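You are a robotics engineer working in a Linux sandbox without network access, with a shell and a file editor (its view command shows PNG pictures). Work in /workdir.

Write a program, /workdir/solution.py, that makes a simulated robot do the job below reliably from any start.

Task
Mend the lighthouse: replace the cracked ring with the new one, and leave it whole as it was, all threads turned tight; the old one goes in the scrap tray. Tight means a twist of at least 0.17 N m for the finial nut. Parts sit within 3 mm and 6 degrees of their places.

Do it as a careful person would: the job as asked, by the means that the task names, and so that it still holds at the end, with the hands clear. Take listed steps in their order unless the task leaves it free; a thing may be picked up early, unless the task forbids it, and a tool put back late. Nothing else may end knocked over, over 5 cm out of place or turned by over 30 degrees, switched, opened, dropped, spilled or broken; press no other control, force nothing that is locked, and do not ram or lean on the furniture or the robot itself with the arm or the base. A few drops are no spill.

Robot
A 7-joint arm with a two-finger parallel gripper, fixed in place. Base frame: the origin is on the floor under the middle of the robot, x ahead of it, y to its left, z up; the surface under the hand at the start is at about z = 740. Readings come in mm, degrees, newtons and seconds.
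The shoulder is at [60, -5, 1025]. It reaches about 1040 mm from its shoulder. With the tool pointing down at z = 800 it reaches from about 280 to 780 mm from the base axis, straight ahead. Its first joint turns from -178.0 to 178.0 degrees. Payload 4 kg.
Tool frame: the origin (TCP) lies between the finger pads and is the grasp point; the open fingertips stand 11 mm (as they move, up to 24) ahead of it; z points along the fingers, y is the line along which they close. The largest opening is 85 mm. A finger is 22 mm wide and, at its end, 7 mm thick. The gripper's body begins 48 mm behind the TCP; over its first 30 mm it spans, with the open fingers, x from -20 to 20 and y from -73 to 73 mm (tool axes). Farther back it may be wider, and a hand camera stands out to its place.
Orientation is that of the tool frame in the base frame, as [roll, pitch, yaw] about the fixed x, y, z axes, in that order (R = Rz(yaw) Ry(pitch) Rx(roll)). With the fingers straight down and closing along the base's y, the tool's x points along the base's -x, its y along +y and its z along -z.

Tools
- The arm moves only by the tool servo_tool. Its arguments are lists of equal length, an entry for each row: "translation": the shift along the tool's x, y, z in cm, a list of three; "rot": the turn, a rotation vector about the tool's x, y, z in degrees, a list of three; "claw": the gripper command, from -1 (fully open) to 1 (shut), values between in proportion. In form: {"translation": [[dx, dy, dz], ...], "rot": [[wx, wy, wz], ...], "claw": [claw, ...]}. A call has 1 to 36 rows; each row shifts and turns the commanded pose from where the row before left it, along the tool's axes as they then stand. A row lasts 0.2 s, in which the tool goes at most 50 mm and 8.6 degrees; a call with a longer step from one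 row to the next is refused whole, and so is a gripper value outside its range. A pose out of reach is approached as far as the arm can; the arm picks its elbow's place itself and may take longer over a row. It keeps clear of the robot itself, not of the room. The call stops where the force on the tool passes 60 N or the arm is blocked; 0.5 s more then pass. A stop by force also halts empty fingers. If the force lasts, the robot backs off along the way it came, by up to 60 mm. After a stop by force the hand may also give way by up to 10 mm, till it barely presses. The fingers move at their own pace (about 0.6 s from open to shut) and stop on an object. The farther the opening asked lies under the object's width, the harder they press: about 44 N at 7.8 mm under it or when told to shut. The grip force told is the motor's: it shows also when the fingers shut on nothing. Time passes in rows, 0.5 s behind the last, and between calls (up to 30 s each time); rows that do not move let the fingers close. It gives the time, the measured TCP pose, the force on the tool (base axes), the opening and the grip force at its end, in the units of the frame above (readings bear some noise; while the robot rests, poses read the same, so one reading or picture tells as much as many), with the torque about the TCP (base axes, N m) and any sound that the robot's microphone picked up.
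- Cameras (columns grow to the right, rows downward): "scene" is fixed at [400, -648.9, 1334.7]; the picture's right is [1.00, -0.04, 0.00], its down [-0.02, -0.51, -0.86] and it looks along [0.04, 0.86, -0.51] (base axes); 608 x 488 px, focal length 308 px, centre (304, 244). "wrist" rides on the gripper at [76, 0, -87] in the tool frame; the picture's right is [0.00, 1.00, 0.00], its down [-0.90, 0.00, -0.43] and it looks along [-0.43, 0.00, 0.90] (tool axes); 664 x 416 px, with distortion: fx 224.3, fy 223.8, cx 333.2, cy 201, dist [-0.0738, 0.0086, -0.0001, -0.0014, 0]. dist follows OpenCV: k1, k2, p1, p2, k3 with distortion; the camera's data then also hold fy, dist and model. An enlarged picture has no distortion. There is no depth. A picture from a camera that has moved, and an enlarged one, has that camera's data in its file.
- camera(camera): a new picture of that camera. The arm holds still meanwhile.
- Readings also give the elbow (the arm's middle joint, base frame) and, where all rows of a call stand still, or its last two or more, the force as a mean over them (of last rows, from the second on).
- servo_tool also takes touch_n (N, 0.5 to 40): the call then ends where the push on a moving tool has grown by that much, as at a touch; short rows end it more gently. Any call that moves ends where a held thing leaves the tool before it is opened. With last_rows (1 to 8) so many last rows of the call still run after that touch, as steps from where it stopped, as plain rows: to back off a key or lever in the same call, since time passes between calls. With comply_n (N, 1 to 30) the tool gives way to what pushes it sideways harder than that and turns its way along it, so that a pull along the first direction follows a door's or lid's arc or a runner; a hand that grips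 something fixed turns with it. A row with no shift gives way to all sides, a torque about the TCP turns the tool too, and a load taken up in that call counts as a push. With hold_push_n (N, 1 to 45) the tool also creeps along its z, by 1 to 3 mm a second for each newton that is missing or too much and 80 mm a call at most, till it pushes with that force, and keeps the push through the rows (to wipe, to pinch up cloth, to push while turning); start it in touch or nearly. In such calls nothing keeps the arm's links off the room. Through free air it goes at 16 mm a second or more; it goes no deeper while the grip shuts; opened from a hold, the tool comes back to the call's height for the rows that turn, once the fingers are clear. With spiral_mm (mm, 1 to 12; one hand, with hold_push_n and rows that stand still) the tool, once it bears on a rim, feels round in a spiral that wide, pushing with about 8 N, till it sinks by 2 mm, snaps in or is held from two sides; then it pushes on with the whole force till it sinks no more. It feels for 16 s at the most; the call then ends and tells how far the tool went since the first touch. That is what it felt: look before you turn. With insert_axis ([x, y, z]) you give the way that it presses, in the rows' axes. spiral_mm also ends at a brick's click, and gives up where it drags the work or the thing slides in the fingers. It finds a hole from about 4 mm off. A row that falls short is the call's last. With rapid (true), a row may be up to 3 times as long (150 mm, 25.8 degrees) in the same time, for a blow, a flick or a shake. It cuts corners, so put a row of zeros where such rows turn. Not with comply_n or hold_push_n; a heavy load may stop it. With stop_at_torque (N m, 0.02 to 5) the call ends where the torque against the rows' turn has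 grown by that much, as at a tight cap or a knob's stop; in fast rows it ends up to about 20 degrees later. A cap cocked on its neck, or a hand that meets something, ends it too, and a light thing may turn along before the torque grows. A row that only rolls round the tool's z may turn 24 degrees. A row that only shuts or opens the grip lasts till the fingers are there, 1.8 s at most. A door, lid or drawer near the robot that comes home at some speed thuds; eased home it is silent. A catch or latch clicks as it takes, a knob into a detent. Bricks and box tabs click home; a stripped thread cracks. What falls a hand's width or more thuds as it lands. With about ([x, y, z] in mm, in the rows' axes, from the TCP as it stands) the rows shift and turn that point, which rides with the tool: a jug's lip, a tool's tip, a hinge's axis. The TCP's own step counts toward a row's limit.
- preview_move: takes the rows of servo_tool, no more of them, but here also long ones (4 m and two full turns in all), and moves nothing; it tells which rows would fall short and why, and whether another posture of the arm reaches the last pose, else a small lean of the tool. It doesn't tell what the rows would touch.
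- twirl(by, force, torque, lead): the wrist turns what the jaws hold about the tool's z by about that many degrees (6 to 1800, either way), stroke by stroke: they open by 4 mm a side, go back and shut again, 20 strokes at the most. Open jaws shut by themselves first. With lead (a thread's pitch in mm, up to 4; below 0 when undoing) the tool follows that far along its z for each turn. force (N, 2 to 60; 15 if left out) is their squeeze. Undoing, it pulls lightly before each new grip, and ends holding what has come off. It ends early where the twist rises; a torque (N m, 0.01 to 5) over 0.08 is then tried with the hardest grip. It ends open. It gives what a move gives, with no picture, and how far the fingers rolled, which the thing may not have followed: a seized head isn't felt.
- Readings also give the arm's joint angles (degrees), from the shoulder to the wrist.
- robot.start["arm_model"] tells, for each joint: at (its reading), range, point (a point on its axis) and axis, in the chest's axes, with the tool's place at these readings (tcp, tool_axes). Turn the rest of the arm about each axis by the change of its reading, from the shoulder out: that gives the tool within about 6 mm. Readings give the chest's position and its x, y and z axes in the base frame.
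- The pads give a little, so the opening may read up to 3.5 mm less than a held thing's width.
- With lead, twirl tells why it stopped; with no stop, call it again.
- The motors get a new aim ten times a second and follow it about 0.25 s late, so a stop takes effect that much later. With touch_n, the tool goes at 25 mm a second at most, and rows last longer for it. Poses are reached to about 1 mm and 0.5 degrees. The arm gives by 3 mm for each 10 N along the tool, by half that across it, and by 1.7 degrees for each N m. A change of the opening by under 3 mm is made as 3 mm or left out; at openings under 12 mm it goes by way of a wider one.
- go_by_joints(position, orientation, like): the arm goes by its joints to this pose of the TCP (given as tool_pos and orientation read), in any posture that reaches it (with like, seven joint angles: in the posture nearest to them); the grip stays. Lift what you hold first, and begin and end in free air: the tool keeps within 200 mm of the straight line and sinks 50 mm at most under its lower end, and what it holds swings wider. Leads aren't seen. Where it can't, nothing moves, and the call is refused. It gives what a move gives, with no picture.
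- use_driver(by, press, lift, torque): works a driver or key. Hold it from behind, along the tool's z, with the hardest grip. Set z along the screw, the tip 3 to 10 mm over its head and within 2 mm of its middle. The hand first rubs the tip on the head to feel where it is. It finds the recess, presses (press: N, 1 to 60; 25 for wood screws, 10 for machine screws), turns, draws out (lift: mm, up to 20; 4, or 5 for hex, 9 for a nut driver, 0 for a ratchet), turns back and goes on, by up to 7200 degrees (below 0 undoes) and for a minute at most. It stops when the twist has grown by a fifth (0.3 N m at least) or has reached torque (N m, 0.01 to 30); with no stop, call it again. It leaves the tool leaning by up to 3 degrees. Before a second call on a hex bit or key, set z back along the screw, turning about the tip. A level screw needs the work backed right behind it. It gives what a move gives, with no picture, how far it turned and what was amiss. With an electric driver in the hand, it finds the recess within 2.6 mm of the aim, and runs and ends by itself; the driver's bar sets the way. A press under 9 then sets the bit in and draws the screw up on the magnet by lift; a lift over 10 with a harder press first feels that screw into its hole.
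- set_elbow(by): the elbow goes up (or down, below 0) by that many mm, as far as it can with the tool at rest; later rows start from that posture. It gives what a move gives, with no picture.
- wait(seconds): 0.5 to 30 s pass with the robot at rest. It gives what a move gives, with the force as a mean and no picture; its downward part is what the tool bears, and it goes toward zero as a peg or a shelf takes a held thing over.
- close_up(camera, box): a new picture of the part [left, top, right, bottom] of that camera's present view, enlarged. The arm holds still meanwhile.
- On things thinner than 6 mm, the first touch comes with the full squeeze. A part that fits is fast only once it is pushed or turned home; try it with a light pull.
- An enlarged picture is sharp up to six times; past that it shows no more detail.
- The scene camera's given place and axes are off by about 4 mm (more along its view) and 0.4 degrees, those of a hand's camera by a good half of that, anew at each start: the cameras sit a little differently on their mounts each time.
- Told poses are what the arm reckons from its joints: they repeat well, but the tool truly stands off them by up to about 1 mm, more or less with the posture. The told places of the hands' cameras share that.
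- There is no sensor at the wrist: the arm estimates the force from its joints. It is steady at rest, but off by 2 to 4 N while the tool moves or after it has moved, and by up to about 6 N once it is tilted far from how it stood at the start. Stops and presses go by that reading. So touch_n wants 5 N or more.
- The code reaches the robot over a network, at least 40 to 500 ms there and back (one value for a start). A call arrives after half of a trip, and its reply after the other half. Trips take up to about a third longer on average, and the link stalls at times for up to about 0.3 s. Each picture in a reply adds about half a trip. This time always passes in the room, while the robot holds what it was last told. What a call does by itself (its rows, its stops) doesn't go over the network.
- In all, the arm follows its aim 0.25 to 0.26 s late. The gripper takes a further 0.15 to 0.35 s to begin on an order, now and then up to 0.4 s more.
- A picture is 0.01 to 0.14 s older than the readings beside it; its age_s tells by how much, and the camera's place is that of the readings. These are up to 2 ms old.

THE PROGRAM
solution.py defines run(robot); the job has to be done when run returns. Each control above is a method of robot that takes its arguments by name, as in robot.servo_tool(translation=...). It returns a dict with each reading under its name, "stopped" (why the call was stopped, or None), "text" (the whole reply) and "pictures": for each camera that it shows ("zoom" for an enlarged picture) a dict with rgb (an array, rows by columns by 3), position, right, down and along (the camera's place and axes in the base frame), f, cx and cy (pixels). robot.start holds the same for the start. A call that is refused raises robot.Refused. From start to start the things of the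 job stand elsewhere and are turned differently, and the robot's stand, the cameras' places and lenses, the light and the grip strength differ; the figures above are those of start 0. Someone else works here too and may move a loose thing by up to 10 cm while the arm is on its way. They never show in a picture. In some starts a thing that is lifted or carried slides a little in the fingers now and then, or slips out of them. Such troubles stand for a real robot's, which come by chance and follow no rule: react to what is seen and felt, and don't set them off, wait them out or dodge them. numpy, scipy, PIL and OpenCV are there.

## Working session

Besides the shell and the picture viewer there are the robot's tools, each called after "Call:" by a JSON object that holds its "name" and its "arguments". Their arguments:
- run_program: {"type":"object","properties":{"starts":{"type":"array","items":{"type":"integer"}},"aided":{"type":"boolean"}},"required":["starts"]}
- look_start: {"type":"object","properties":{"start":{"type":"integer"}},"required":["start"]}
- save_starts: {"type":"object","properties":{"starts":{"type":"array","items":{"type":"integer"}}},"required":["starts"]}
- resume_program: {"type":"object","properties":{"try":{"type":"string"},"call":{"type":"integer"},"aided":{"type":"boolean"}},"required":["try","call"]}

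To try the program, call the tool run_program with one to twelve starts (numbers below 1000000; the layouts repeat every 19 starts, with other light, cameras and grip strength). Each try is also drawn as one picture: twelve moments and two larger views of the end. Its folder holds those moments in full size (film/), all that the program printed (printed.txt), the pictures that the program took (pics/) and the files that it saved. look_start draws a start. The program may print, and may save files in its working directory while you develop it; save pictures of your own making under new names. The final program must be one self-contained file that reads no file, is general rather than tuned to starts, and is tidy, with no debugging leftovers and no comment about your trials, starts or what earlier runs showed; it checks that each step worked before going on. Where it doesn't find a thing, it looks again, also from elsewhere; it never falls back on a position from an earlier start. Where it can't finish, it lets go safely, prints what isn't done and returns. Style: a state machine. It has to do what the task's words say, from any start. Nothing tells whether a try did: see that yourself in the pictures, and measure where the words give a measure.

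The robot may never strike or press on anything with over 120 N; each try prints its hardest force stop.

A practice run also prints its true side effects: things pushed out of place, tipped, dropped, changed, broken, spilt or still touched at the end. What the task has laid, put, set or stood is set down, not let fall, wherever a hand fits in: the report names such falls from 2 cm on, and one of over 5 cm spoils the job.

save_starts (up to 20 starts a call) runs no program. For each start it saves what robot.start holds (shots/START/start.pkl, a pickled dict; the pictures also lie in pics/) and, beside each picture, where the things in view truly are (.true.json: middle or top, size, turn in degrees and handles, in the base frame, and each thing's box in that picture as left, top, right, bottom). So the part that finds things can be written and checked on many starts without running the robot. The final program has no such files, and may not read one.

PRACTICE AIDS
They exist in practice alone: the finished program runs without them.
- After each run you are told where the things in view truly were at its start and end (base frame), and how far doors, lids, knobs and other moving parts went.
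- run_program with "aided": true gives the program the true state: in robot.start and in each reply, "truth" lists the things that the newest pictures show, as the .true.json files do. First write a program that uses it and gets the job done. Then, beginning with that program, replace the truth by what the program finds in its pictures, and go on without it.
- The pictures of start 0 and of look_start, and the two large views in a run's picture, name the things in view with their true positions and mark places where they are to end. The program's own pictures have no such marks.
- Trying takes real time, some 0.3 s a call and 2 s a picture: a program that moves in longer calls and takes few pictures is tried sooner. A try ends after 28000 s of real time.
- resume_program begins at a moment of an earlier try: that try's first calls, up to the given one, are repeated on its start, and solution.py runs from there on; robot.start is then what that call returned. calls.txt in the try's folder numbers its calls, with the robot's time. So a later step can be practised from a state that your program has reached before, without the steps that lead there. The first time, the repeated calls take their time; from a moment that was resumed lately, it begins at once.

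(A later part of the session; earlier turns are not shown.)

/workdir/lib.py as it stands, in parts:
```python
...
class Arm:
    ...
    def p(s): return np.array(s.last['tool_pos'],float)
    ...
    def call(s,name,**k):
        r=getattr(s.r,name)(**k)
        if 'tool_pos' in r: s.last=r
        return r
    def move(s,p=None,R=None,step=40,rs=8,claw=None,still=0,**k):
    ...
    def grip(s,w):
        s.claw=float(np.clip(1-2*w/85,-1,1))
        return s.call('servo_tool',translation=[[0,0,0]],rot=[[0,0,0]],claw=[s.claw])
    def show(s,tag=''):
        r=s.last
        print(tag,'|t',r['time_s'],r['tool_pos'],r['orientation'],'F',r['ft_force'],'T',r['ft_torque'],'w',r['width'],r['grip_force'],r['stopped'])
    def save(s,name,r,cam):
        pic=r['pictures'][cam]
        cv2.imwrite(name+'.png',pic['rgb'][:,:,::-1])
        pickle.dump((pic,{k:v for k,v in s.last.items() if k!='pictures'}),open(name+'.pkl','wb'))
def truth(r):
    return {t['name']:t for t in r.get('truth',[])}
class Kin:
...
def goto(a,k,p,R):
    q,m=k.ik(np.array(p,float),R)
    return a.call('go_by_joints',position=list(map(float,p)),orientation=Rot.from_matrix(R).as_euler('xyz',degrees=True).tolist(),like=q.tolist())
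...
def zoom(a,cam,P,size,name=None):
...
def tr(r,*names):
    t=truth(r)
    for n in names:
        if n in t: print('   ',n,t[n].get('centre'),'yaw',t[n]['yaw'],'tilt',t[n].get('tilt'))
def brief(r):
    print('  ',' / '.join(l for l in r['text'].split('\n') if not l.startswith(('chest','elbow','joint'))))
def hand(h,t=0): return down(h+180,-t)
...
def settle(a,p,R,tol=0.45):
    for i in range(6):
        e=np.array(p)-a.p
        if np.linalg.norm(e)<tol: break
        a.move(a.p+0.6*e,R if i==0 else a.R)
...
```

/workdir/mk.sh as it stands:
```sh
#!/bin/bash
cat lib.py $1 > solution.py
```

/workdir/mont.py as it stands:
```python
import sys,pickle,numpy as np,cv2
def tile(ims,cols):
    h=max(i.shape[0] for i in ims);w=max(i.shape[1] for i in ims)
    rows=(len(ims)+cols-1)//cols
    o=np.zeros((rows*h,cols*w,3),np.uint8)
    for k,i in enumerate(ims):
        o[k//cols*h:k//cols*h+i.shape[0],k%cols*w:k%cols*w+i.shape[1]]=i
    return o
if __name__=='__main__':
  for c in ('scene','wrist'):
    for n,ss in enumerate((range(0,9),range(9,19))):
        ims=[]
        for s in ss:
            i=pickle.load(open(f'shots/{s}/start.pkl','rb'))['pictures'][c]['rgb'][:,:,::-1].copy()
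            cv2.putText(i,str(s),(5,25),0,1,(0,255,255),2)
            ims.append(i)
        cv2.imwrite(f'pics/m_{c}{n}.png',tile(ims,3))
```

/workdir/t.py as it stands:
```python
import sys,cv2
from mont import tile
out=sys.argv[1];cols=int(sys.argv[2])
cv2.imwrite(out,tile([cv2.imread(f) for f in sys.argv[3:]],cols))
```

View /workdir/pics/a.png

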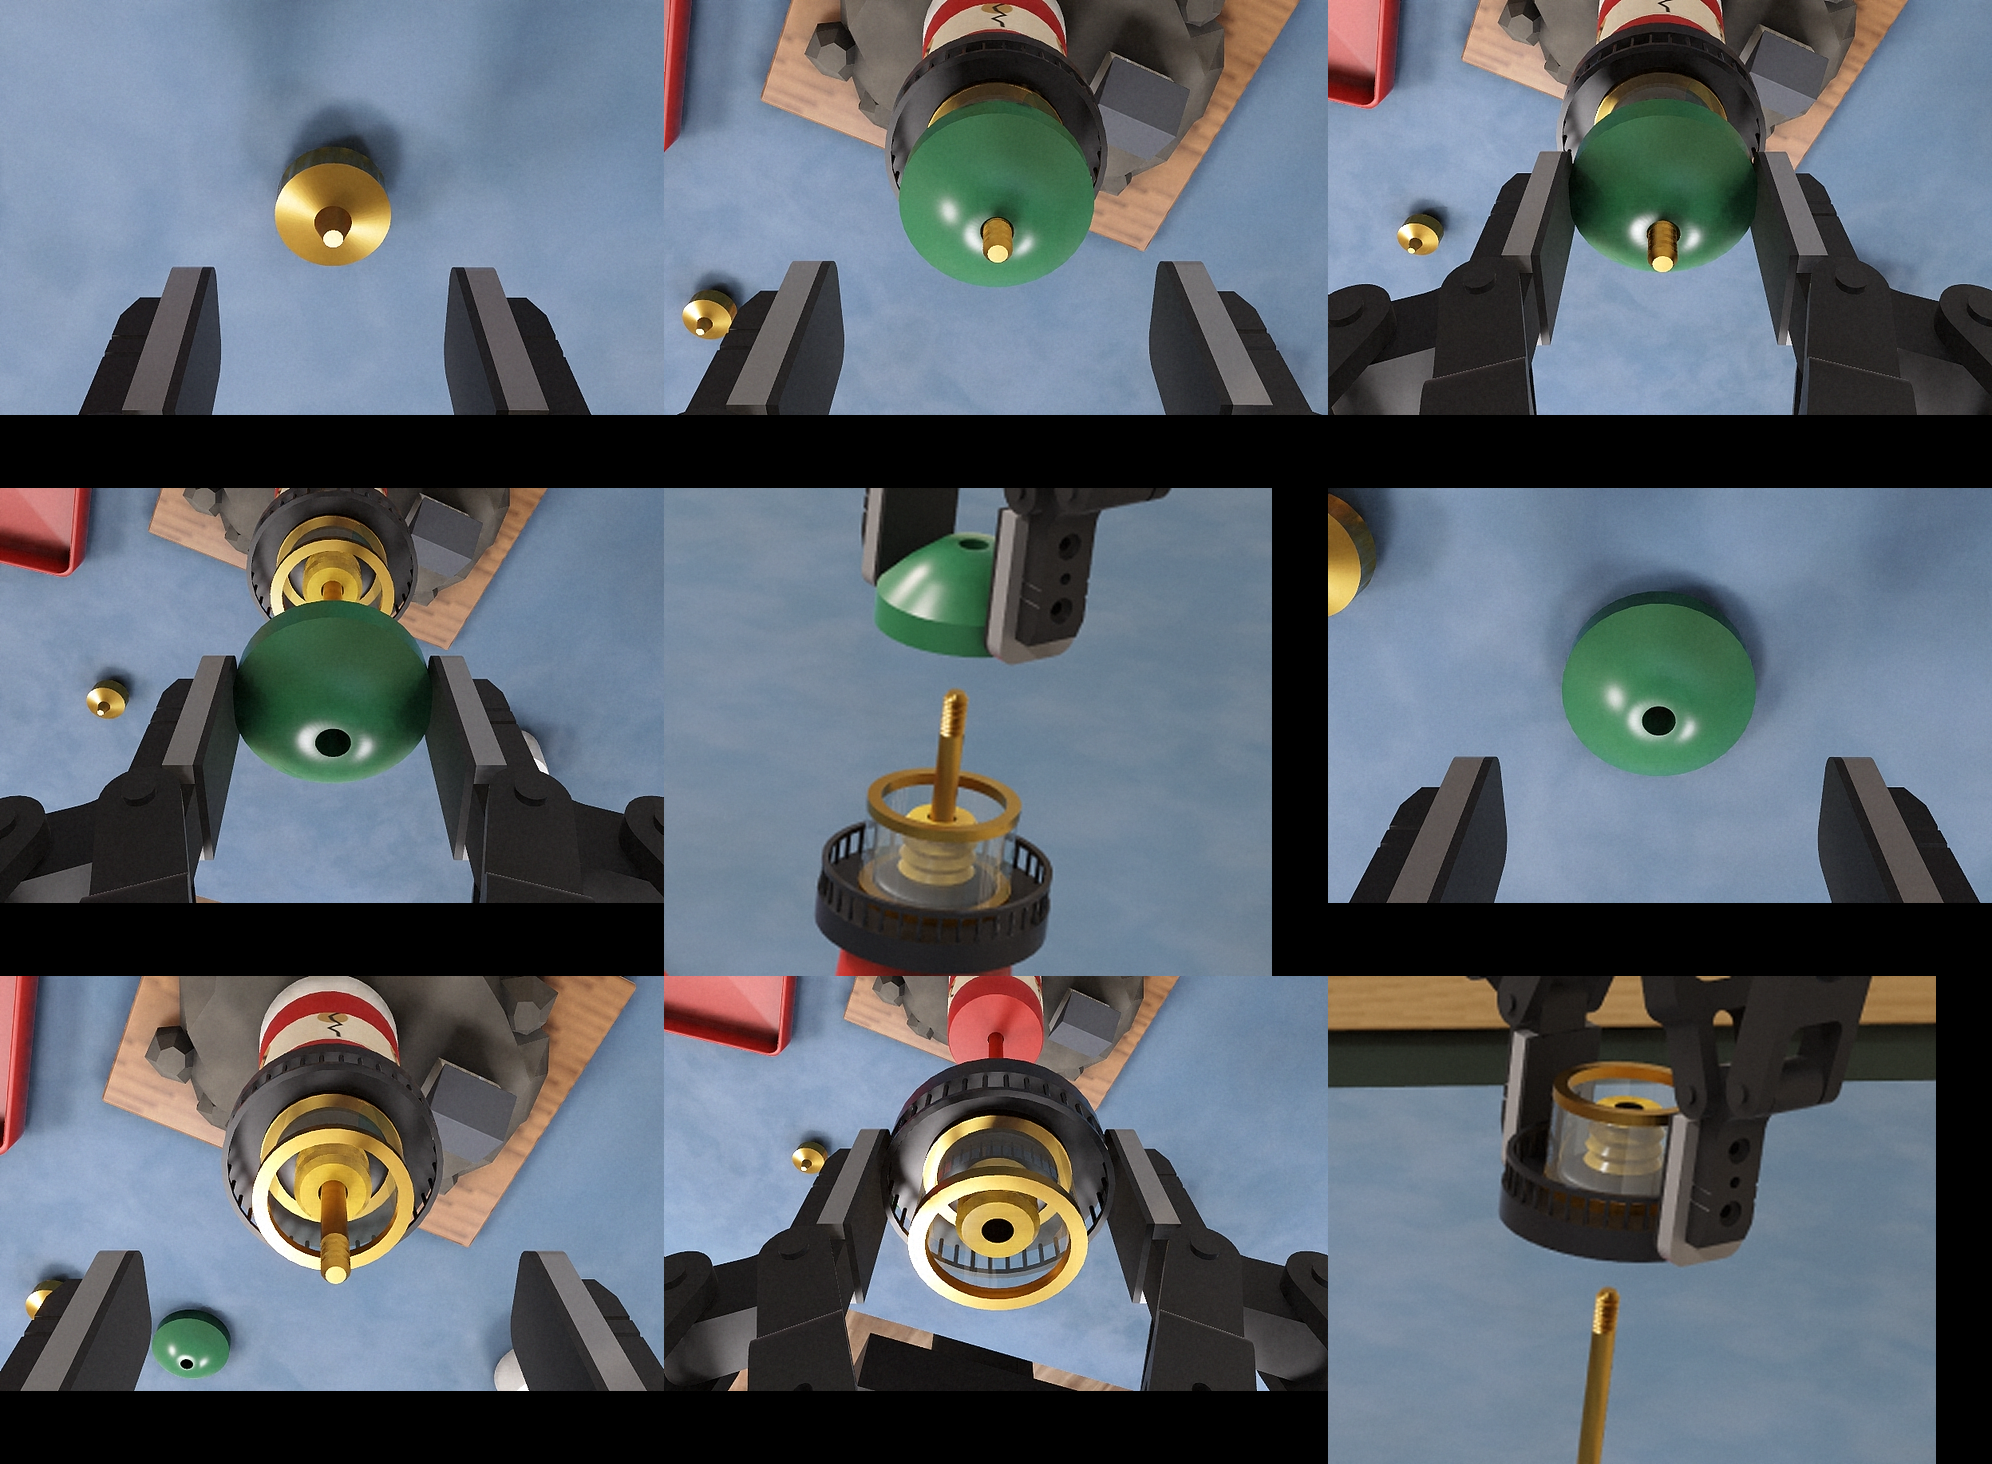

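View /workdir/pics/b.png

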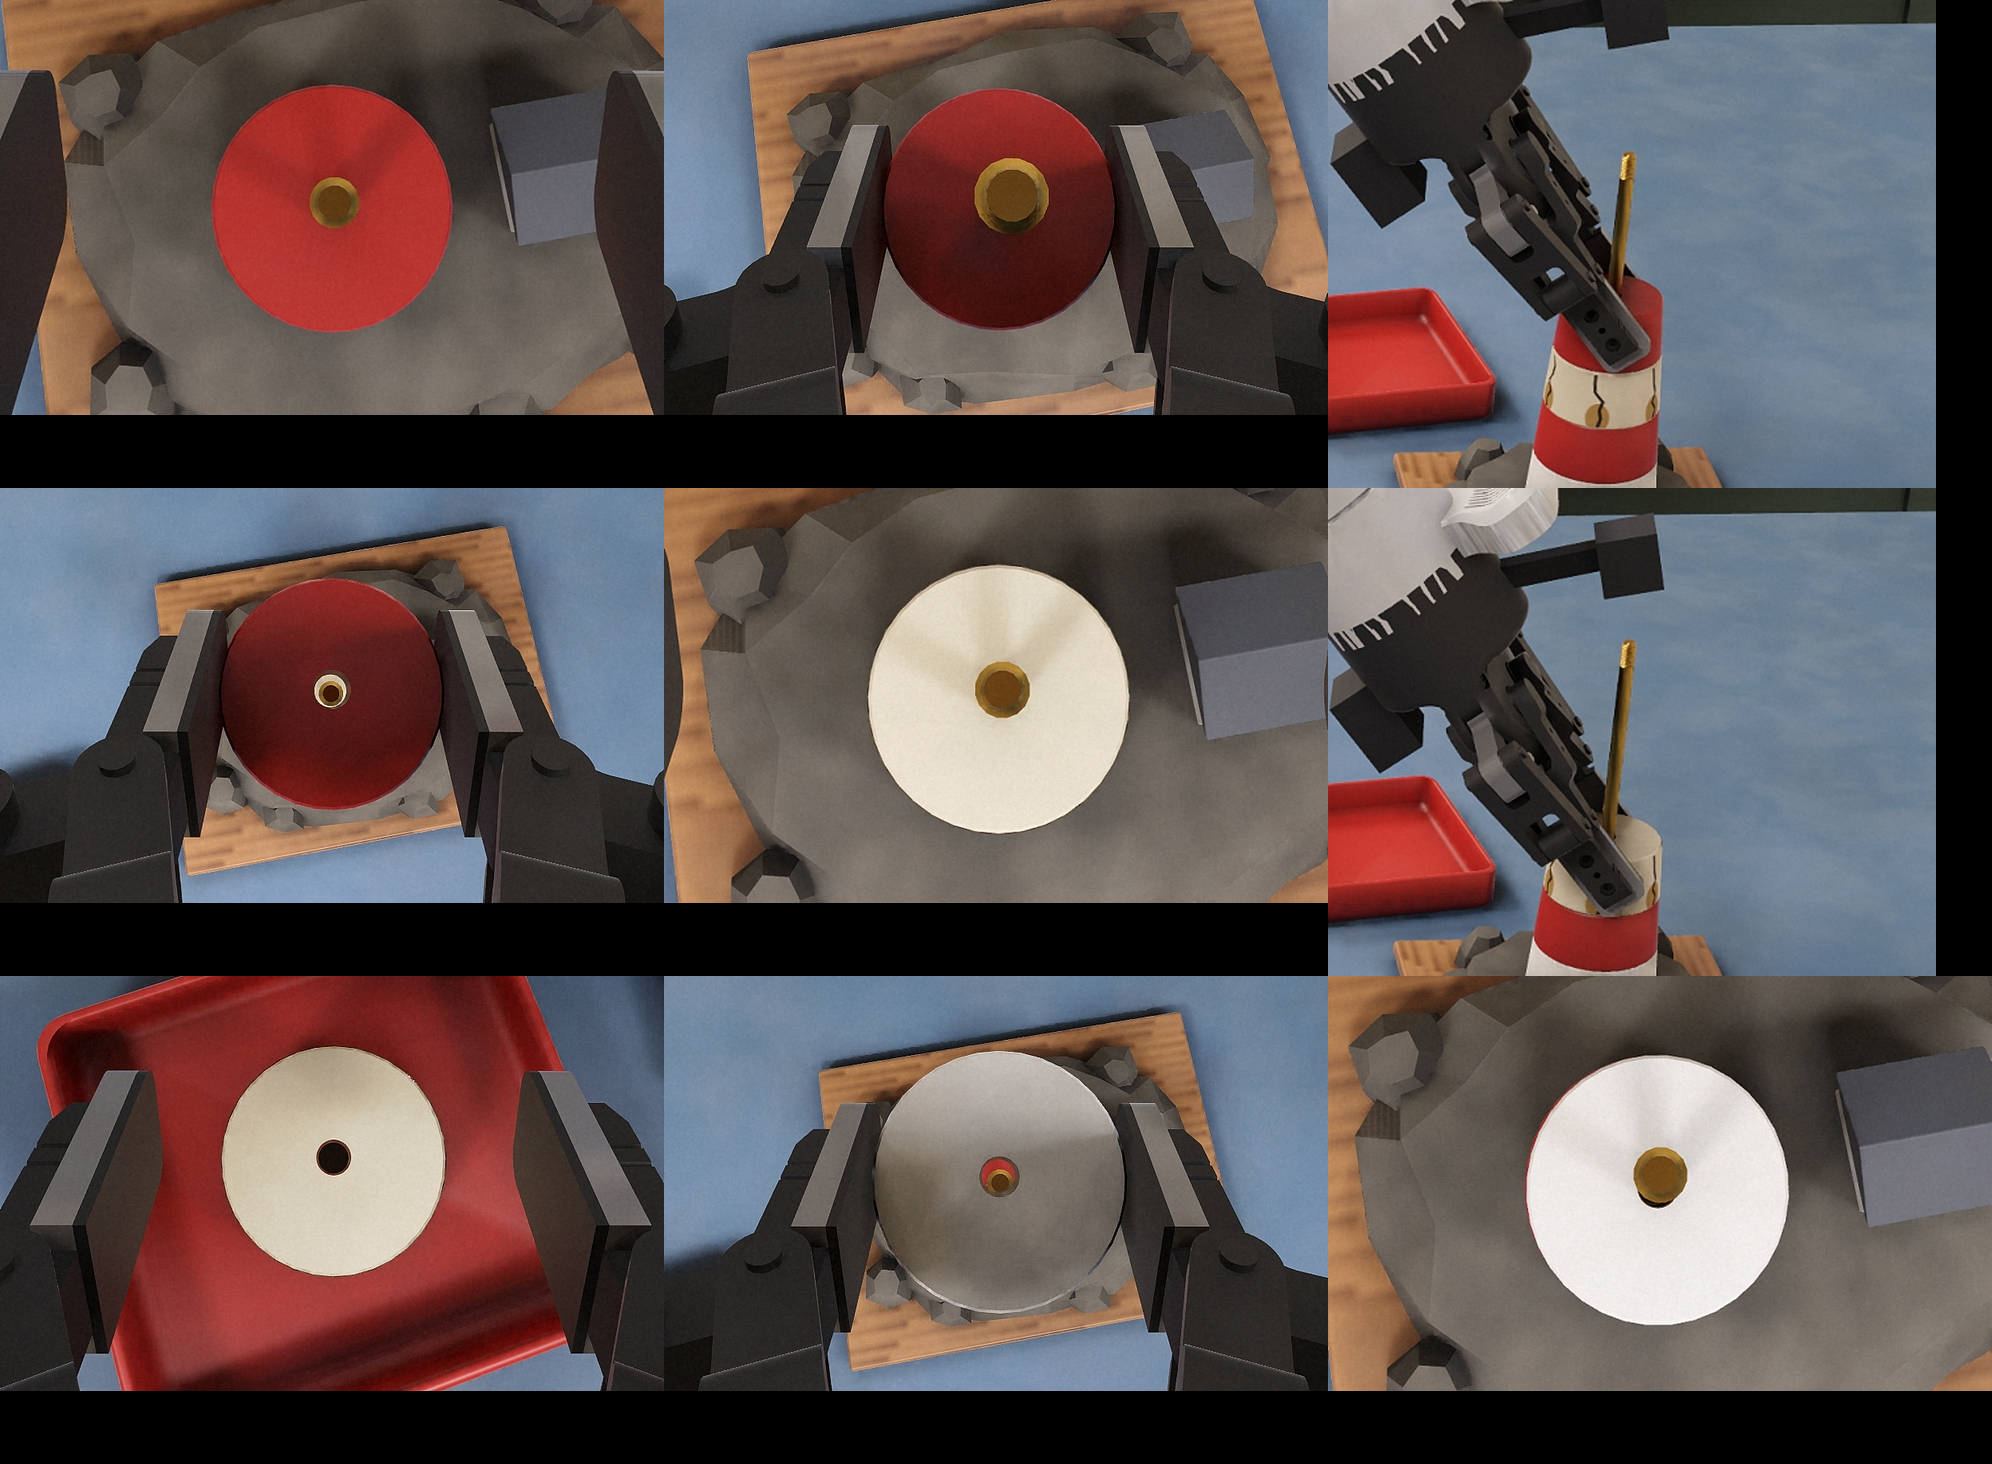

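```bash
cd /workdir; cat > e7.py <<'E'
import sys
def run(robot):
    sys.stdout=open('log.txt','w',buffering=1)
    a=Arm(robot); k=Kin(robot.start); T=truth(robot.start); up=np.array([0,0,1.])
    c=np.array([*T['tower foot']['centre'][:2],0.]); Z=lambda z:c+[0,0,z]
    az=np.degrees(np.arctan2(c[1],c[0]-60))
    cam=np.array([76,0,-87.])
    R=hand(az-35,25); goto(a,k,Z(1200)-R@cam,R)
    r=a.call('camera',camera='wrist'); a.save('survey',r,'wrist'); pickle.dump(T,open('truth.pkl','wb'))
    zoom(a,'wrist',Z(935),80,'c0')
    R=hand(az-35,39); goto(a,k,Z(1000)-8*R[:,2],R); zoom(a,'wrist',Z(935),70,'c1')
    r=a.call('camera',camera='wrist'); a.save('near',r,'wrist')
    for i,h in enumerate((-120,0,120)):
        goto(a,k,Z(990),hand(az+h)); zoom(a,'wrist',Z(935),70,'c%d'%(i+2))
    goto(a,k,Z(1070),hand(az)); zoom(a,'wrist',Z(935),80,'c5')
    for n in range(3):
        r=a.call('camera',camera='scene'); t=truth(r).get('ring')
        r=a.call('camera',camera='wrist'); t=truth(r).get('ring',t)
        if t is None or t['tilt']>10 or abs(t['centre'][2]-753)>2: print('lost',t); return
        g=np.array([*t['centre'][:2],759.]); R=hand(np.degrees(np.arctan2(g[1],g[0]-60))+30,39); o=-8*R[:,2]
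        a.grip(64); goto(a,k,g+o+260*up,R); r=a.call('camera',camera='wrist'); a.save('high%d'%n,r,'wrist'); tr(r,'ring')
        a.move(g+o+50*up,R); r=a.call('camera',camera='wrist'); a.save('low%d'%n,r,'wrist'); tr(r,'ring')
        g[:2]=truth(r)['ring']['centre'][:2]; a.move(g+o+50*up,R); zoom(a,'wrist',g+7*up,70,'pre%d'%n)
        a.move(g+o,R,step=10,touch_n=8); settle(a,g+o,R); a.grip(44); a.show('grip'); p0=a.p; r0=np.array(truth(zoom(a,'wrist',g+7*up,70))['ring']['centre'])
        v=np.array([-np.sin(np.radians(az)),np.cos(np.radians(az)),0])*-120
        for j,d in enumerate((30*up,230*up,230*up+v,230*up,15*up)):
            a.move(g+o+d,R); a.show('leg%d'%j); r=zoom(a,'wrist',a.p-o+7*up,70,'held%d%d'%(n,j)); t=truth(r).get('ring')
            if t: print('    in hand',(t['centre']-r0-(a.p-p0)).round(1),t['tilt'])
            if a.last['stopped'] or a.last['width']<44.8:
                brief(a.last); a.call('wait',seconds=2); brief(a.last); tr(a.call('camera',camera='scene'),'ring'); a.grip(64); a.move([*a.p[:2],1000]); break
        else:
            a.move(g+o-5*up,R,step=3,touch_n=5); a.show('put'); a.grip(64); a.move(g+o+260*up,R)
E
./mk.sh e7.py
```

```text
(no output)
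```

Call:
{"name": "run_program", "arguments": {"starts": [0,1,3,4,5,7,8,9,11,13,15,17], "aided": true}}

```text
start 0: the program ran to its end; ended at 120 s after 101 calls; force stops 0; side effects: none; picture: runs/009_start0/film.png
truly, at the start (base frame, mm): tower foot middle [650.0, 266.0, 783.0], turned -90.0 degrees; wide band middle [650.0, 266.0, 809.0], turned -90.0 degrees; ring middle [510.0, 65.0, 753.0], turned -142.0 degrees; narrow band middle [650.0, 266.0, 861.0], turned -90.0 degrees; lamp gallery middle [650.0, 266.0, 889.0], turned -90.0 degrees; lantern glass middle [650.0, 266.0, 897.0], turned -90.0 degrees; lantern roof middle [650.0, 266.0, 920.0], turned -90.0 degrees; finial nut middle [650.0, 266.0, 942.0], turned -90.0 degrees; cracked ring middle [650.0, 266.0, 835.0], turned -90.0 degrees; scrap tray top [576.0, 441.0, 744.0], turned -81.0 degrees
truly, at the end (base frame, mm): tower foot middle [650.0, 266.0, 783.0], turned -90.0 degrees; wide band middle [650.0, 266.0, 809.0], turned -90.0 degrees; ring middle [562.0, -43.0, 753.0], turned -143.0 degrees; narrow band middle [650.0, 266.0, 861.0], turned -90.0 degrees; lamp gallery middle [650.0, 266.0, 889.0], turned -90.0 degrees; lantern glass middle [650.0, 266.0, 897.0], turned -90.0 degrees; lantern roof middle [650.0, 266.0, 920.0], turned -90.0 degrees; finial nut middle [650.0, 266.0, 942.0], turned -90.0 degrees; cracked ring middle [650.0, 266.0, 835.0], turned -90.0 degrees; scrap tray top [576.0, 441.0, 744.0], turned -81.0 degrees; rock base middle [650.0, 250.0, 839.0], turned -90.0 degrees

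start 1: the program ran to its end; ended at 94 s after 67 calls; force stops 0; side effects: none; picture: runs/009_start1/film.png
truly, at the start (base frame, mm): tower foot middle [550.0, 216.0, 783.0], turned -90.0 degrees; wide band middle [550.0, 216.0, 809.0], turned -90.0 degrees; ring middle [575.0, -101.0, 753.0], turned 63.0 degrees; narrow band middle [550.0, 216.0, 861.0], turned -90.0 degrees; lamp gallery middle [550.0, 216.0, 889.0], turned -90.0 degrees; lantern glass middle [550.0, 216.0, 897.0], turned -90.0 degrees; lantern roof middle [550.0, 216.0, 920.0], turned -90.0 degrees; finial nut middle [550.0, 216.0, 942.0], turned -90.0 degrees; cracked ring middle [550.0, 216.0, 835.0], turned -90.0 degrees; scrap tray top [556.0, 395.0, 744.0], turned -68.0 degrees; rock base middle [550.0, 200.0, 839.0], turned -90.0 degrees; scrap tray middle [556.0, 395.0, 751.0], turned -68.0 degrees
truly, at the end (base frame, mm): tower foot middle [550.0, 216.0, 783.0], turned -90.0 degrees; wide band middle [550.0, 216.0, 809.0], turned -90.0 degrees; ring middle [497.0, -71.0, 753.0], turned 78.0 degrees; narrow band middle [550.0, 216.0, 861.0], turned -90.0 degrees; lamp gallery middle [550.0, 216.0, 889.0], turned -90.0 degrees; lantern glass middle [550.0, 216.0, 897.0], turned -90.0 degrees; lantern roof middle [550.0, 216.0, 920.0], turned -90.0 degrees; finial nut middle [550.0, 216.0, 942.0], turned -90.0 degrees; cracked ring middle [550.0, 216.0, 835.0], turned -90.0 degrees; leaflet middle [849.0, 23.0, 873.0], turned -75.0 degrees; rock base middle [550.0, 200.0, 839.0], turned -90.0 degrees

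start 3: the program ran to its end; ended at 162 s after 102 calls; force stops 0; side effects: none; picture: runs/009_start3/film.png
truly, at the start (base frame, mm): tower foot middle [550.0, 116.0, 783.0], turned -90.0 degrees; wide band middle [550.0, 116.0, 809.0], turned -90.0 degrees; ring middle [585.0, -91.0, 753.0], turned 138.0 degrees; narrow band middle [550.0, 116.0, 861.0], turned -90.0 degrees; lamp gallery middle [550.0, 116.0, 889.0], turned -90.0 degrees; lantern glass middle [550.0, 116.0, 897.0], turned -90.0 degrees; lantern roof middle [550.0, 116.0, 920.0], turned -90.0 degrees; finial nut middle [550.0, 116.0, 942.0], turned -90.0 degrees; cracked ring middle [550.0, 116.0, 835.0], turned -90.0 degrees; scrap tray top [553.0, 349.0, 744.0], turned -125.0 degrees
truly, at the end (base frame, mm): tower foot middle [550.0, 116.0, 783.0], turned -90.0 degrees; wide band middle [550.0, 116.0, 809.0], turned -90.0 degrees; ring middle [585.0, -92.0, 753.0], turned 142.0 degrees; narrow band middle [550.0, 116.0, 861.0], turned -90.0 degrees; lamp gallery middle [550.0, 116.0, 889.0], turned -90.0 degrees; lantern glass middle [550.0, 116.0, 897.0], turned -90.0 degrees; lantern roof middle [550.0, 116.0, 920.0], turned -90.0 degrees; finial nut middle [550.0, 116.0, 942.0], turned -90.0 degrees; cracked ring middle [550.0, 116.0, 835.0], turned -90.0 degrees; scrap tray top [553.0, 349.0, 744.0], turned -125.0 degrees; leaflet middle [781.0, -180.0, 873.0], turned -92.0 degrees; rock base middle [550.0, 100.0, 839.0], turned -90.0 degrees

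start 4: the program ran to its end; ended at 139 s after 99 calls; force stops 0; side effects: none; picture: runs/009_start4/film.png
truly, at the start (base frame, mm): tower foot middle [550.0, 316.0, 783.0], turned -90.0 degrees; wide band middle [550.0, 316.0, 809.0], turned -90.0 degrees; ring middle [549.0, 98.0, 753.0], turned 144.0 degrees; narrow band middle [550.0, 316.0, 861.0], turned -90.0 degrees; lamp gallery middle [550.0, 316.0, 889.0], turned -90.0 degrees; lantern glass middle [550.0, 316.0, 897.0], turned -90.0 degrees; lantern roof middle [550.0, 316.0, 920.0], turned -90.0 degrees; finial nut middle [550.0, 316.0, 942.0], turned -90.0 degrees; cracked ring middle [550.0, 316.0, 835.0], turned -90.0 degrees; scrap tray top [518.0, 523.0, 744.0], turned -61.0 degrees; rock base middle [550.0, 300.0, 839.0], turned -90.0 degrees
truly, at the end (base frame, mm): tower foot middle [550.0, 316.0, 783.0], turned -90.0 degrees; wide band middle [550.0, 316.0, 809.0], turned -90.0 degrees; ring middle [551.0, 98.0, 753.0], turned 143.0 degrees; narrow band middle [550.0, 316.0, 861.0], turned -90.0 degrees; lamp gallery middle [550.0, 316.0, 889.0], turned -90.0 degrees; lantern glass middle [550.0, 316.0, 897.0], turned -90.0 degrees; lantern roof middle [550.0, 316.0, 920.0], turned -90.0 degrees; finial nut middle [550.0, 316.0, 942.0], turned -90.0 degrees; cracked ring middle [550.0, 316.0, 835.0], turned -90.0 degrees; scrap tray top [518.0, 523.0, 744.0], turned -61.0 degrees; rock base middle [550.0, 300.0, 839.0], turned -90.0 degrees; leaflet middle [866.0, 131.0, 873.0], turned -96.0 degrees

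start 5: the program ran to its end; ended at 120 s after 102 calls; force stops 0; side effects: none; picture: runs/009_start5/film.png
truly, at the start (base frame, mm): tower foot middle [600.0, 216.0, 783.0], turned -90.0 degrees; wide band middle [600.0, 216.0, 809.0], turned -90.0 degrees; ring middle [726.0, 5.0, 753.0], turned -50.0 degrees; narrow band middle [600.0, 216.0, 861.0], turned -90.0 degrees; lamp gallery middle [600.0, 216.0, 889.0], turned -90.0 degrees; lantern glass middle [600.0, 216.0, 897.0], turned -90.0 degrees; lantern roof middle [600.0, 216.0, 920.0], turned -90.0 degrees; finial nut middle [600.0, 216.0, 942.0], turned -90.0 degrees; cracked ring middle [600.0, 216.0, 835.0], turned -90.0 degrees; scrap tray top [684.0, 383.0, 744.0], turned -79.0 degrees
truly, at the end (base frame, mm): tower foot middle [600.0, 216.0, 783.0], turned -90.0 degrees; wide band middle [600.0, 216.0, 809.0], turned -90.0 degrees; ring middle [726.0, 8.0, 753.0], turned -50.0 degrees; narrow band middle [600.0, 216.0, 861.0], turned -90.0 degrees; lamp gallery middle [600.0, 216.0, 889.0], turned -90.0 degrees; lantern glass middle [600.0, 216.0, 897.0], turned -90.0 degrees; lantern roof middle [600.0, 216.0, 920.0], turned -90.0 degrees; finial nut middle [600.0, 216.0, 942.0], turned -90.0 degrees; cracked ring middle [600.0, 216.0, 835.0], turned -90.0 degrees; scrap tray top [684.0, 383.0, 744.0], turned -79.0 degrees; leaflet middle [891.0, -88.0, 873.0], turned -87.0 degrees; rock base middle [600.0, 200.0, 839.0], turned -90.0 degrees

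start 7: the program ran to its end; ended at 136 s after 95 calls; force stops 0; side effects: none; picture: runs/009_start7/film.png
truly, at the start (base frame, mm): tower foot middle [600.0, 216.0, 783.0], turned -90.0 degrees; wide band middle [600.0, 216.0, 809.0], turned -90.0 degrees; ring middle [531.0, -41.0, 753.0], turned 117.0 degrees; narrow band middle [600.0, 216.0, 861.0], turned -90.0 degrees; lamp gallery middle [600.0, 216.0, 889.0], turned -90.0 degrees; lantern glass middle [600.0, 216.0, 897.0], turned -90.0 degrees; lantern roof middle [600.0, 216.0, 920.0], turned -90.0 degrees; finial nut middle [600.0, 216.0, 942.0], turned -90.0 degrees; cracked ring middle [600.0, 216.0, 835.0], turned -90.0 degrees; scrap tray top [617.0, 415.0, 744.0], turned -109.0 degrees; rock base middle [600.0, 200.0, 839.0], turned -90.0 degrees
truly, at the end (base frame, mm): tower foot middle [600.0, 216.0, 783.0], turned -90.0 degrees; wide band middle [600.0, 216.0, 809.0], turned -90.0 degrees; ring middle [531.0, -41.0, 753.0], turned 117.0 degrees; narrow band middle [600.0, 216.0, 861.0], turned -90.0 degrees; lamp gallery middle [600.0, 216.0, 889.0], turned -90.0 degrees; lantern glass middle [600.0, 216.0, 897.0], turned -90.0 degrees; lantern roof middle [600.0, 216.0, 920.0], turned -90.0 degrees; finial nut middle [600.0, 216.0, 942.0], turned -90.0 degrees; cracked ring middle [600.0, 216.0, 835.0], turned -90.0 degrees; scrap tray top [617.0, 415.0, 744.0], turned -109.0 degrees; rock base middle [600.0, 200.0, 839.0], turned -90.0 degrees

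start 8: the program ran to its end; ended at 146 s after 103 calls; force stops 0; side effects: none; picture: runs/009_start8/film.png
truly, at the start (base frame, mm): tower foot middle [266.0, -550.0, 783.0], turned 180.0 degrees; wide band middle [266.0, -550.0, 809.0], turned 180.0 degrees; ring middle [58.0, -608.0, 753.0], turned 178.0 degrees; narrow band middle [266.0, -550.0, 861.0], turned 180.0 degrees; lamp gallery middle [266.0, -550.0, 889.0], turned 180.0 degrees; lantern glass middle [266.0, -550.0, 897.0], turned 180.0 degrees; lantern roof middle [266.0, -550.0, 920.0], turned 180.0 degrees; cracked ring middle [266.0, -550.0, 835.0], turned 180.0 degrees; scrap tray top [449.0, -557.0, 744.0], turned -171.0 degrees
truly, at the end (base frame, mm): tower foot middle [266.0, -550.0, 783.0], turned 180.0 degrees; wide band middle [266.0, -550.0, 809.0], turned 180.0 degrees; ring middle [61.0, -609.0, 753.0], turned 177.0 degrees; narrow band middle [266.0, -550.0, 861.0], turned 180.0 degrees; lamp gallery middle [266.0, -550.0, 889.0], turned 180.0 degrees; lantern glass middle [266.0, -550.0, 897.0], turned 180.0 degrees; lantern roof middle [266.0, -550.0, 920.0], turned 180.0 degrees; finial nut middle [266.0, -550.0, 942.0], turned 180.0 degrees; cracked ring middle [266.0, -550.0, 835.0], turned 180.0 degrees; scrap tray top [449.0, -557.0, 744.0], turned -171.0 degrees; leaflet middle [-102.0, -764.0, 873.0], turned -178.0 degrees; rock base middle [250.0, -550.0, 839.0], turned 180.0 degrees

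start 9: the program ran to its end; ended at 120 s after 86 calls; force stops 0; side effects: none; picture: runs/009_start9/film.png
truly, at the start (base frame, mm): tower foot middle [550.0, 166.0, 783.0], turned -90.0 degrees; wide band middle [550.0, 166.0, 809.0], turned -90.0 degrees; ring middle [408.0, 79.0, 753.0], turned 42.0 degrees; narrow band middle [550.0, 166.0, 861.0], turned -90.0 degrees; lamp gallery middle [550.0, 166.0, 889.0], turned -90.0 degrees; lantern glass middle [550.0, 166.0, 897.0], turned -90.0 degrees; lantern roof middle [550.0, 166.0, 920.0], turned -90.0 degrees; finial nut middle [550.0, 166.0, 942.0], turned -90.0 degrees; cracked ring middle [550.0, 166.0, 835.0], turned -90.0 degrees; scrap tray top [616.0, 362.0, 744.0], turned -106.0 degrees
truly, at the end (base frame, mm): tower foot middle [550.0, 166.0, 783.0], turned -90.0 degrees; wide band middle [550.0, 166.0, 809.0], turned -90.0 degrees; ring middle [408.0, 79.0, 753.0], turned 42.0 degrees; narrow band middle [550.0, 166.0, 861.0], turned -90.0 degrees; lamp gallery middle [550.0, 166.0, 889.0], turned -90.0 degrees; lantern glass middle [550.0, 166.0, 897.0], turned -90.0 degrees; lantern roof middle [550.0, 166.0, 920.0], turned -90.0 degrees; finial nut middle [550.0, 166.0, 942.0], turned -90.0 degrees; cracked ring middle [550.0, 166.0, 835.0], turned -90.0 degrees; scrap tray top [616.0, 362.0, 744.0], turned -106.0 degrees; rock base middle [550.0, 150.0, 839.0], turned -90.0 degrees; scrap tray middle [616.0, 362.0, 751.0], turned -106.0 degrees

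start 11: the program ran to its end; ended at 130 s after 100 calls; force stops 0; side effects: none; picture: runs/009_start11/film.png
truly, at the start (base frame, mm): tower foot middle [550.0, 166.0, 783.0], turned -90.0 degrees; wide band middle [550.0, 166.0, 809.0], turned -90.0 degrees; ring middle [631.0, -45.0, 753.0], turned 168.0 degrees; narrow band middle [550.0, 166.0, 861.0], turned -90.0 degrees; lamp gallery middle [550.0, 166.0, 889.0], turned -90.0 degrees; lantern glass middle [550.0, 166.0, 897.0], turned -90.0 degrees; lantern roof middle [550.0, 166.0, 920.0], turned -90.0 degrees; finial nut middle [550.0, 166.0, 942.0], turned -90.0 degrees; cracked ring middle [550.0, 166.0, 835.0], turned -90.0 degrees; scrap tray top [605.0, 376.0, 744.0], turned -63.0 degrees; rock base middle [550.0, 150.0, 839.0], turned -90.0 degrees
truly, at the end (base frame, mm): tower foot middle [550.0, 166.0, 783.0], turned -90.0 degrees; wide band middle [550.0, 166.0, 809.0], turned -90.0 degrees; ring middle [631.0, -43.0, 753.0], turned 168.0 degrees; narrow band middle [550.0, 166.0, 861.0], turned -90.0 degrees; lamp gallery middle [550.0, 166.0, 889.0], turned -90.0 degrees; lantern glass middle [550.0, 166.0, 897.0], turned -90.0 degrees; lantern roof middle [550.0, 166.0, 920.0], turned -90.0 degrees; finial nut middle [550.0, 166.0, 942.0], turned -90.0 degrees; cracked ring middle [550.0, 166.0, 835.0], turned -90.0 degrees; scrap tray top [605.0, 376.0, 744.0], turned -63.0 degrees; leaflet middle [799.0, -147.0, 873.0], turned -93.0 degrees; rock base middle [550.0, 150.0, 839.0], turned -90.0 degrees

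start 13: the program ran to its end; ended at 144 s after 100 calls; force stops 0; side effects: none; picture: runs/009_start13/film.png
truly, at the start (base frame, mm): tower foot middle [650.0, 216.0, 783.0], turned -90.0 degrees; wide band middle [650.0, 216.0, 809.0], turned -90.0 degrees; ring middle [722.0, 23.0, 753.0], turned -87.0 degrees; narrow band middle [650.0, 216.0, 861.0], turned -90.0 degrees; lamp gallery middle [650.0, 216.0, 889.0], turned -90.0 degrees; lantern glass middle [650.0, 216.0, 897.0], turned -90.0 degrees; lantern roof middle [650.0, 216.0, 920.0], turned -90.0 degrees; finial nut middle [650.0, 216.0, 942.0], turned -90.0 degrees; cracked ring middle [650.0, 216.0, 835.0], turned -90.0 degrees; scrap tray top [658.0, 395.0, 744.0], turned -102.0 degrees
truly, at the end (base frame, mm):

start 15: the program ran to its end; ended at 124 s after 94 calls; force stops 0; side effects: none; picture: runs/009_start15/film.png
truly, at the start (base frame, mm): tower foot middle [550.0, 166.0, 783.0], turned -90.0 degrees; wide band middle [550.0, 166.0, 809.0], turned -90.0 degrees; ring middle [690.0, 46.0, 753.0], turned -9.0 degrees; narrow band middle [550.0, 166.0, 861.0], turned -90.0 degrees; lamp gallery middle [550.0, 166.0, 889.0], turned -90.0 degrees; lantern glass middle [550.0, 166.0, 897.0], turned -90.0 degrees; lantern roof middle [550.0, 166.0, 920.0], turned -90.0 degrees; finial nut middle [550.0, 166.0, 942.0], turned -90.0 degrees; cracked ring middle [550.0, 166.0, 835.0], turned -90.0 degrees; scrap tray top [566.0, 397.0, 744.0], turned -90.0 degrees; rock base middle [550.0, 150.0, 839.0], turned -90.0 degrees
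truly, at the end (base frame, mm): tower foot middle [550.0, 166.0, 783.0], turned -90.0 degrees; wide band middle [550.0, 166.0, 809.0], turned -90.0 degrees; ring middle [691.0, 45.0, 753.0], turned -5.0 degrees; narrow band middle [550.0, 166.0, 861.0], turned -90.0 degrees; lamp gallery middle [550.0, 166.0, 889.0], turned -90.0 degrees; lantern glass middle [550.0, 166.0, 897.0], turned -90.0 degrees; lantern roof middle [550.0, 166.0, 920.0], turned -90.0 degrees; finial nut middle [550.0, 166.0, 942.0], turned -90.0 degrees; cracked ring middle [550.0, 166.0, 835.0], turned -90.0 degrees; scrap tray top [566.0, 397.0, 744.0], turned -90.0 degrees; leaflet middle [858.0, -52.0, 873.0], turned -87.0 degrees; rock base middle [550.0, 150.0, 839.0], turned -90.0 degrees

start 17: the program ran to its end; ended at 137 s after 100 calls; force stops 0; side effects: none; picture: runs/009_start17/film.png
truly, at the start (base frame, mm): tower foot middle [600.0, 116.0, 783.0], turned -90.0 degrees; wide band middle [600.0, 116.0, 809.0], turned -90.0 degrees; ring middle [516.0, -67.0, 753.0], turned -152.0 degrees; narrow band middle [600.0, 116.0, 861.0], turned -90.0 degrees; lamp gallery middle [600.0, 116.0, 889.0], turned -90.0 degrees; lantern glass middle [600.0, 116.0, 897.0], turned -90.0 degrees; lantern roof middle [600.0, 116.0, 920.0], turned -90.0 degrees; finial nut middle [600.0, 116.0, 942.0], turned -90.0 degrees; cracked ring middle [600.0, 116.0, 835.0], turned -90.0 degrees; scrap tray top [595.0, 282.0, 744.0], turned -79.0 degrees; rock base middle [600.0, 100.0, 839.0], turned -90.0 degrees
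truly, at the end (base frame, mm): tower foot middle [600.0, 116.0, 783.0], turned -90.0 degrees; wide band middle [600.0, 116.0, 809.0], turned -90.0 degrees; ring middle [515.0, -66.0, 753.0], turned -151.0 degrees; narrow band middle [600.0, 116.0, 861.0], turned -90.0 degrees; lamp gallery middle [600.0, 116.0, 889.0], turned -90.0 degrees; lantern glass middle [600.0, 116.0, 897.0], turned -90.0 degrees; lantern roof middle [600.0, 116.0, 920.0], turned -90.0 degrees; finial nut middle [600.0, 116.0, 942.0], turned -90.0 degrees; cracked ring middle [600.0, 116.0, 835.0], turned -90.0 degrees; scrap tray top [595.0, 282.0, 744.0], turned -79.0 degrees; rock base middle [600.0, 100.0, 839.0], turned -90.0 degrees; leaflet middle [841.0, -219.0, 873.0], turned -100.0 degrees
```

```bash
cd /workdir; python3 - <<'E'
import re,glob,os
for s in [0, 1, 3, 4, 5, 7, 8, 9, 11, 13, 15, 17]:
    d=f'runs/009_start{s}/'
    L=open(d+'log.txt').read().split('\n'); o=[]
    for l in L:
        if 'in hand' in l: o.append(re.sub(r'\s+',' ',l.split('in hand')[1]).split()[-2].strip(']')+'/'+l.split()[-1])
        elif l.startswith('grip'): o.append('\n   G')
        elif l.startswith(('leg','put')):
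            if not l.endswith('None') and not (l.startswith('put') and 'changed' in l): o.append('\n'+l[:260]+'\n')
        elif l.startswith('    ring'): o.append(l.split('ring')[1].split('yaw')[0].replace('.0','').replace(' ',''))
        elif l.strip(): o.append('\n'+l[-150:])
    print(s,int(os.path.getmtime(d+'solution.py'))%10000,int(os.path.getmtime(d+'log.txt'))%10000,' '.join(o))
E
```

```text
0 2375 2468 [510,65,753] [510,65,753] 
   G 0.4/0 -0.4/0 
leg2 |t 59.7 [555.8, -47.5, 994.8] [180.0, -39.2, 38.4] F [-3.2, 0.8, -1.2] T [-0.03, -0.41, -0.22] w 44.0 0.1 stopped in row 3: the held thing left the tool; the commanded pose is now the measured one
 -229.7/0 
.41, -0.22] / width: 44.0 / grip_force: 0.1 / heard: thud / stopped in row 3: the held thing left the tool; the commanded pose is now the measured one 
80.0, -39.2, 38.4] / ft_force: [-3.2, 1.0, -1.0] / mean force: [-3.14, 0.93, -0.97] / ft_torque: [-0.05, -0.41, -0.23] / width: 44.0 / grip_force: 0.1 [561,-42,753] [561,-42,753] [561,-42,753] 
   G -0.1/1 /0 -0.6/0 0.2/1 -4.8/1 [562,-42,753] [562,-42,753] 
   G 0.1/1 -0.6/1 0.6/0 0.5/0 -0.1/0
1 2375 2447 [575,-101,753] [575,-101,753] 
   G -0.3/0 -0.4/0 -0.3/0 0.2/0 -0.1/0 [575,-101,753] [575,-101,753] 
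   G 0.5/0 
leg1 |t 87.7 [568.6, -102.9, 996.0] [-179.6, -39.3, 18.6] F [-0.4, 3.1, 0.4] T [-0.22, -0.02, -0.54] w 44.4 0.3 stopped in row 6: the held thing left the tool; the commanded pose is now the measured one
 -230.7/180 
.02, -0.54] / width: 44.4 / grip_force: 0.3 / heard: thud / stopped in row 6: the held thing left the tool; the commanded pose is now the measured one 
[-179.6, -39.3, 18.5] / ft_force: [-0.3, 3.2, 0.5] / mean force: [-0.4, 3.17, 0.47] / ft_torque: [-0.23, -0.01, -0.53] / width: 44.4 / grip_force: 0.1 [497,-71,753] 
lost {'name': 'ring', 'centre': [497.0, -71.0, 753.0], 'size': [50.0, 50.0, 26.0], 'yaw': 78.0, 'tilt': 180, 'foot_top_z': [740.0, 766.0]}
3 2374 2491 [585,-91,753] [585,-91,753] 
   G -0.1/0 -1.4/1 -2.6/0 -1.8/0 /1 [585,-91,753] [585,-91,753] 
   G 0.3/1 0.3/1 0.5/1 /0 0.3/0 [585,-91,753] [585,-91,753] 
   G 0.6/1 0./1 -0.2/0 0.2/0 0.2/1
4 2403 2505 [549,98,753] [549,98,753] 
   G -0.5/1 -0.8/1 -0.5/0 -0.7/0 0.6/0 [550,97,753] [550,97,753] 
   G 0.3/1 -0.5/1 0.2/1 -0.4/0 0.1/0 [550,97,753] [550,97,753] 
   G 0.3/1 0.1/0 -0.3/1 0.5/1 0.1/0
5 2389 2482 [726,5,753] [726,5,753] 
   G /1 -0.5/1 -0.7/0 0.2/1 -0.5/0 [726,6,753] [726,6,753] 
   G 0.6/1 /1 -0.6/1 0.3/0 0.3/1 [726,7,753] [726,7,753] 
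   G 0.9/0 -0.1/0 -0.8/0 0.2/0 -0.4/0
7 2385 2487 [531,-41,753] [531,-41,753] 
   G 0.6/1 0.2/1 /1 0.2/1 0.1/1 [531,-41,753] [531,-41,753] 
   G -0.2/1 0.2/1 0.5/0 0.5/0 0.1/0 [530,-41,753] [530,-41,753] 
   G 0.7/1 0.8/0 0.4/0 0.1/0 0.7/0
8 2389 2495 [58,-608,753] [58,-608,753] 
   G 0.3/0 -0.5/0 -0.2/0 -0.9/0 -0.4/0 [59,-608,753] [59,-608,753] 
   G -0.3/0 -0.5/0 -0.4/0 /0 -1.1/1 [59,-608,753] [59,-608,753] 
   G 0.3/0 -0.7/0 0.5/0 -0.2/0 -0.2/0
9 2375 2453 [408,79,753] [408,79,753] 
   G 1.2/0 
e: 0.0 / out of reach, approached as far as the arm can: row 1 (row 1: joint 4, 6 at its end (1 is at the shoulder); short by 18.0 mm and 3.0 degrees) 
: [-177.5, -37.3, 42.6] / ft_force: [0.8, -1.5, 1.2] / mean force: [0.64, -1.61, 1.29] / ft_torque: [0.07, 0.24, 0.23] / width: 44.4 / grip_force: 0.2 [408,79,753] [408,79,753] [408,79,753] 
   G /0 
e: 0.1 / out of reach, approached as far as the arm can: row 1 (row 1: joint 4, 6 at its end (1 is at the shoulder); short by 12.0 mm and 3.0 degrees) 
n: [-177.3, -37.2, 42.7] / ft_force: [0.1, -1.3, 1.0] / mean force: [0.03, -1.28, 0.99] / ft_torque: [0.0, 0.04, 0.19] / width: 44.4 / grip_force: 0.2 [408,79,753] [408,79,753] [408,79,753] 
   G 1.5/0 
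e: 0.0 / out of reach, approached as far as the arm can: row 1 (row 1: joint 4, 6 at its end (1 is at the shoulder); short by 19.0 mm and 3.0 degrees) 
-177.5, -37.1, 42.6] / ft_force: [-0.6, -1.2, 0.1] / mean force: [-0.54, -1.22, 0.24] / ft_torque: [0.02, -0.09, 0.21] / width: 44.4 / grip_force: 0.0 [408,79,753]
11 2386 2487 [631,-45,753] [631,-45,753] 
   G 0.2/0 -0.3/0 0.1/1 0.2/0 0.9/0 [632,-44,753] [632,-44,753] 
   G /1 0.5/0 0.1/1 0.7/1 /1 [631,-43,753] [631,-43,753] 
   G 0.3/1 0.1/0 0.5/0 -0.3/0 -0.5/0
13 2399 2500 [722,23,753] [722,23,753] 
   G -0.1/0 -0.1/0 0.6/0 /0 -0.8/0 [723,24,753] [723,24,753] 
   G 1.1/1 0.1/1 -0.4/0 -0.8/0 -0.4/0 [724,24,753] [724,24,753] 
   G 0.4/0 
leg1 |t 137.7 [719.8, 20.9, 993.6] [-179.7, -39.1, 31.5] F [-1.5, -0.5, 0.8] T [0.05, -0.24, -0.03] w 44.4 0.0 stopped in row 6: the held thing left the tool; the commanded pose is now the measured one
 
.24, -0.03] / width: 44.4 / grip_force: 0.0 / heard: thud / stopped in row 6: the held thing left the tool; the commanded pose is now the measured one 
-179.7, -39.1, 31.5] / ft_force: [-1.6, -0.7, 0.7] / mean force: [-1.6, -0.64, 0.76] / ft_torque: [0.06, -0.21, -0.02] / width: 44.4 / grip_force: 0.0
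15 2402 2497 [690,46,753] [690,46,753] 
   G 0.1/0 -0.2/1 -0.1/1 0.1/1 -1.1/1 [692,46,753] [692,46,753] 
   G -0.1/1 0.6/1 0.2/1 -0.5/1 -0.7/1 [692,46,753] [692,46,753] 
   G -0.5/1 /0 0.3/1 -1.4/0 /1
17 2401 2501 [516,-67,753] [516,-67,753] 
   G -0.1/0 0.3/0 0.4/0 /0 0.6/0 [516,-67,753] [516,-67,753] 
   G 0.4/0 0.4/0 -0.5/0 -0.4/0 0.2/0 [515,-66,753] [515,-66,753] 
   G 0.1/1 -0.3/0 0.5/1 -0.6/1 0.1/0
```

```bash
cd /workdir; tail -5 runs/009_start13/log.txt | cut -c1-200; tail -4 runs/009_start13/calls.txt; ls runs/009_start13/pics | tail -4; sed -i 's/a.grip(44)/a.grip(0)/' e7.py; ./mk.sh e7.py; python3 t.py pics/a.png 3 runs/009_start13/held21.png $(ls runs/009_start13/pics/*scene.png | tail -1) $(ls runs/009_start13/film/*.png | tail -1)
```

```text
leg0 |t 135.1 [719.7, 22.1, 794.8] [-180.0, -38.9, 32.4] F [0.2, 0.0, 0.0] T [0.0, -0.13, 0.08] w 48.8 20.8 None
    in hand [ 0.6 -0.1  0.4] 0
leg1 |t 137.7 [719.8, 20.9, 993.6] [-179.7, -39.1, 31.5] F [-1.5, -0.5, 0.8] T [0.05, -0.24, -0.03] w 44.4 0.0 stopped in row 6: the held thing left the tool; the commanded pose is now the measured on
   time_s: 137.7 / tool_pos: [719.8, 20.9, 993.6] / orientation: [-179.7, -39.1, 31.5] / ft_force: [-1.5, -0.5, 0.8] / ft_torque: [0.05, -0.24, -0.03] / width: 44.4 / grip_force: 0.0 / heard: thud / s
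   time_s: 140.8 / tool_pos: [719.9, 20.7, 993.6] / orientation: [-179.7, -39.1, 31.5] / ft_force: [-1.6, -0.7, 0.7] / mean force: [-1.6, -0.64, 0.76] / ft_torque: [0.06, -0.21, -0.02] / width: 44.4 /
97 140.8 s wait
98 141.1 s camera
99 142.8 s servo_tool
100 143.8 s servo_tool
114_zoom.json
114_zoom.png
117_scene.json
117_scene.png
```

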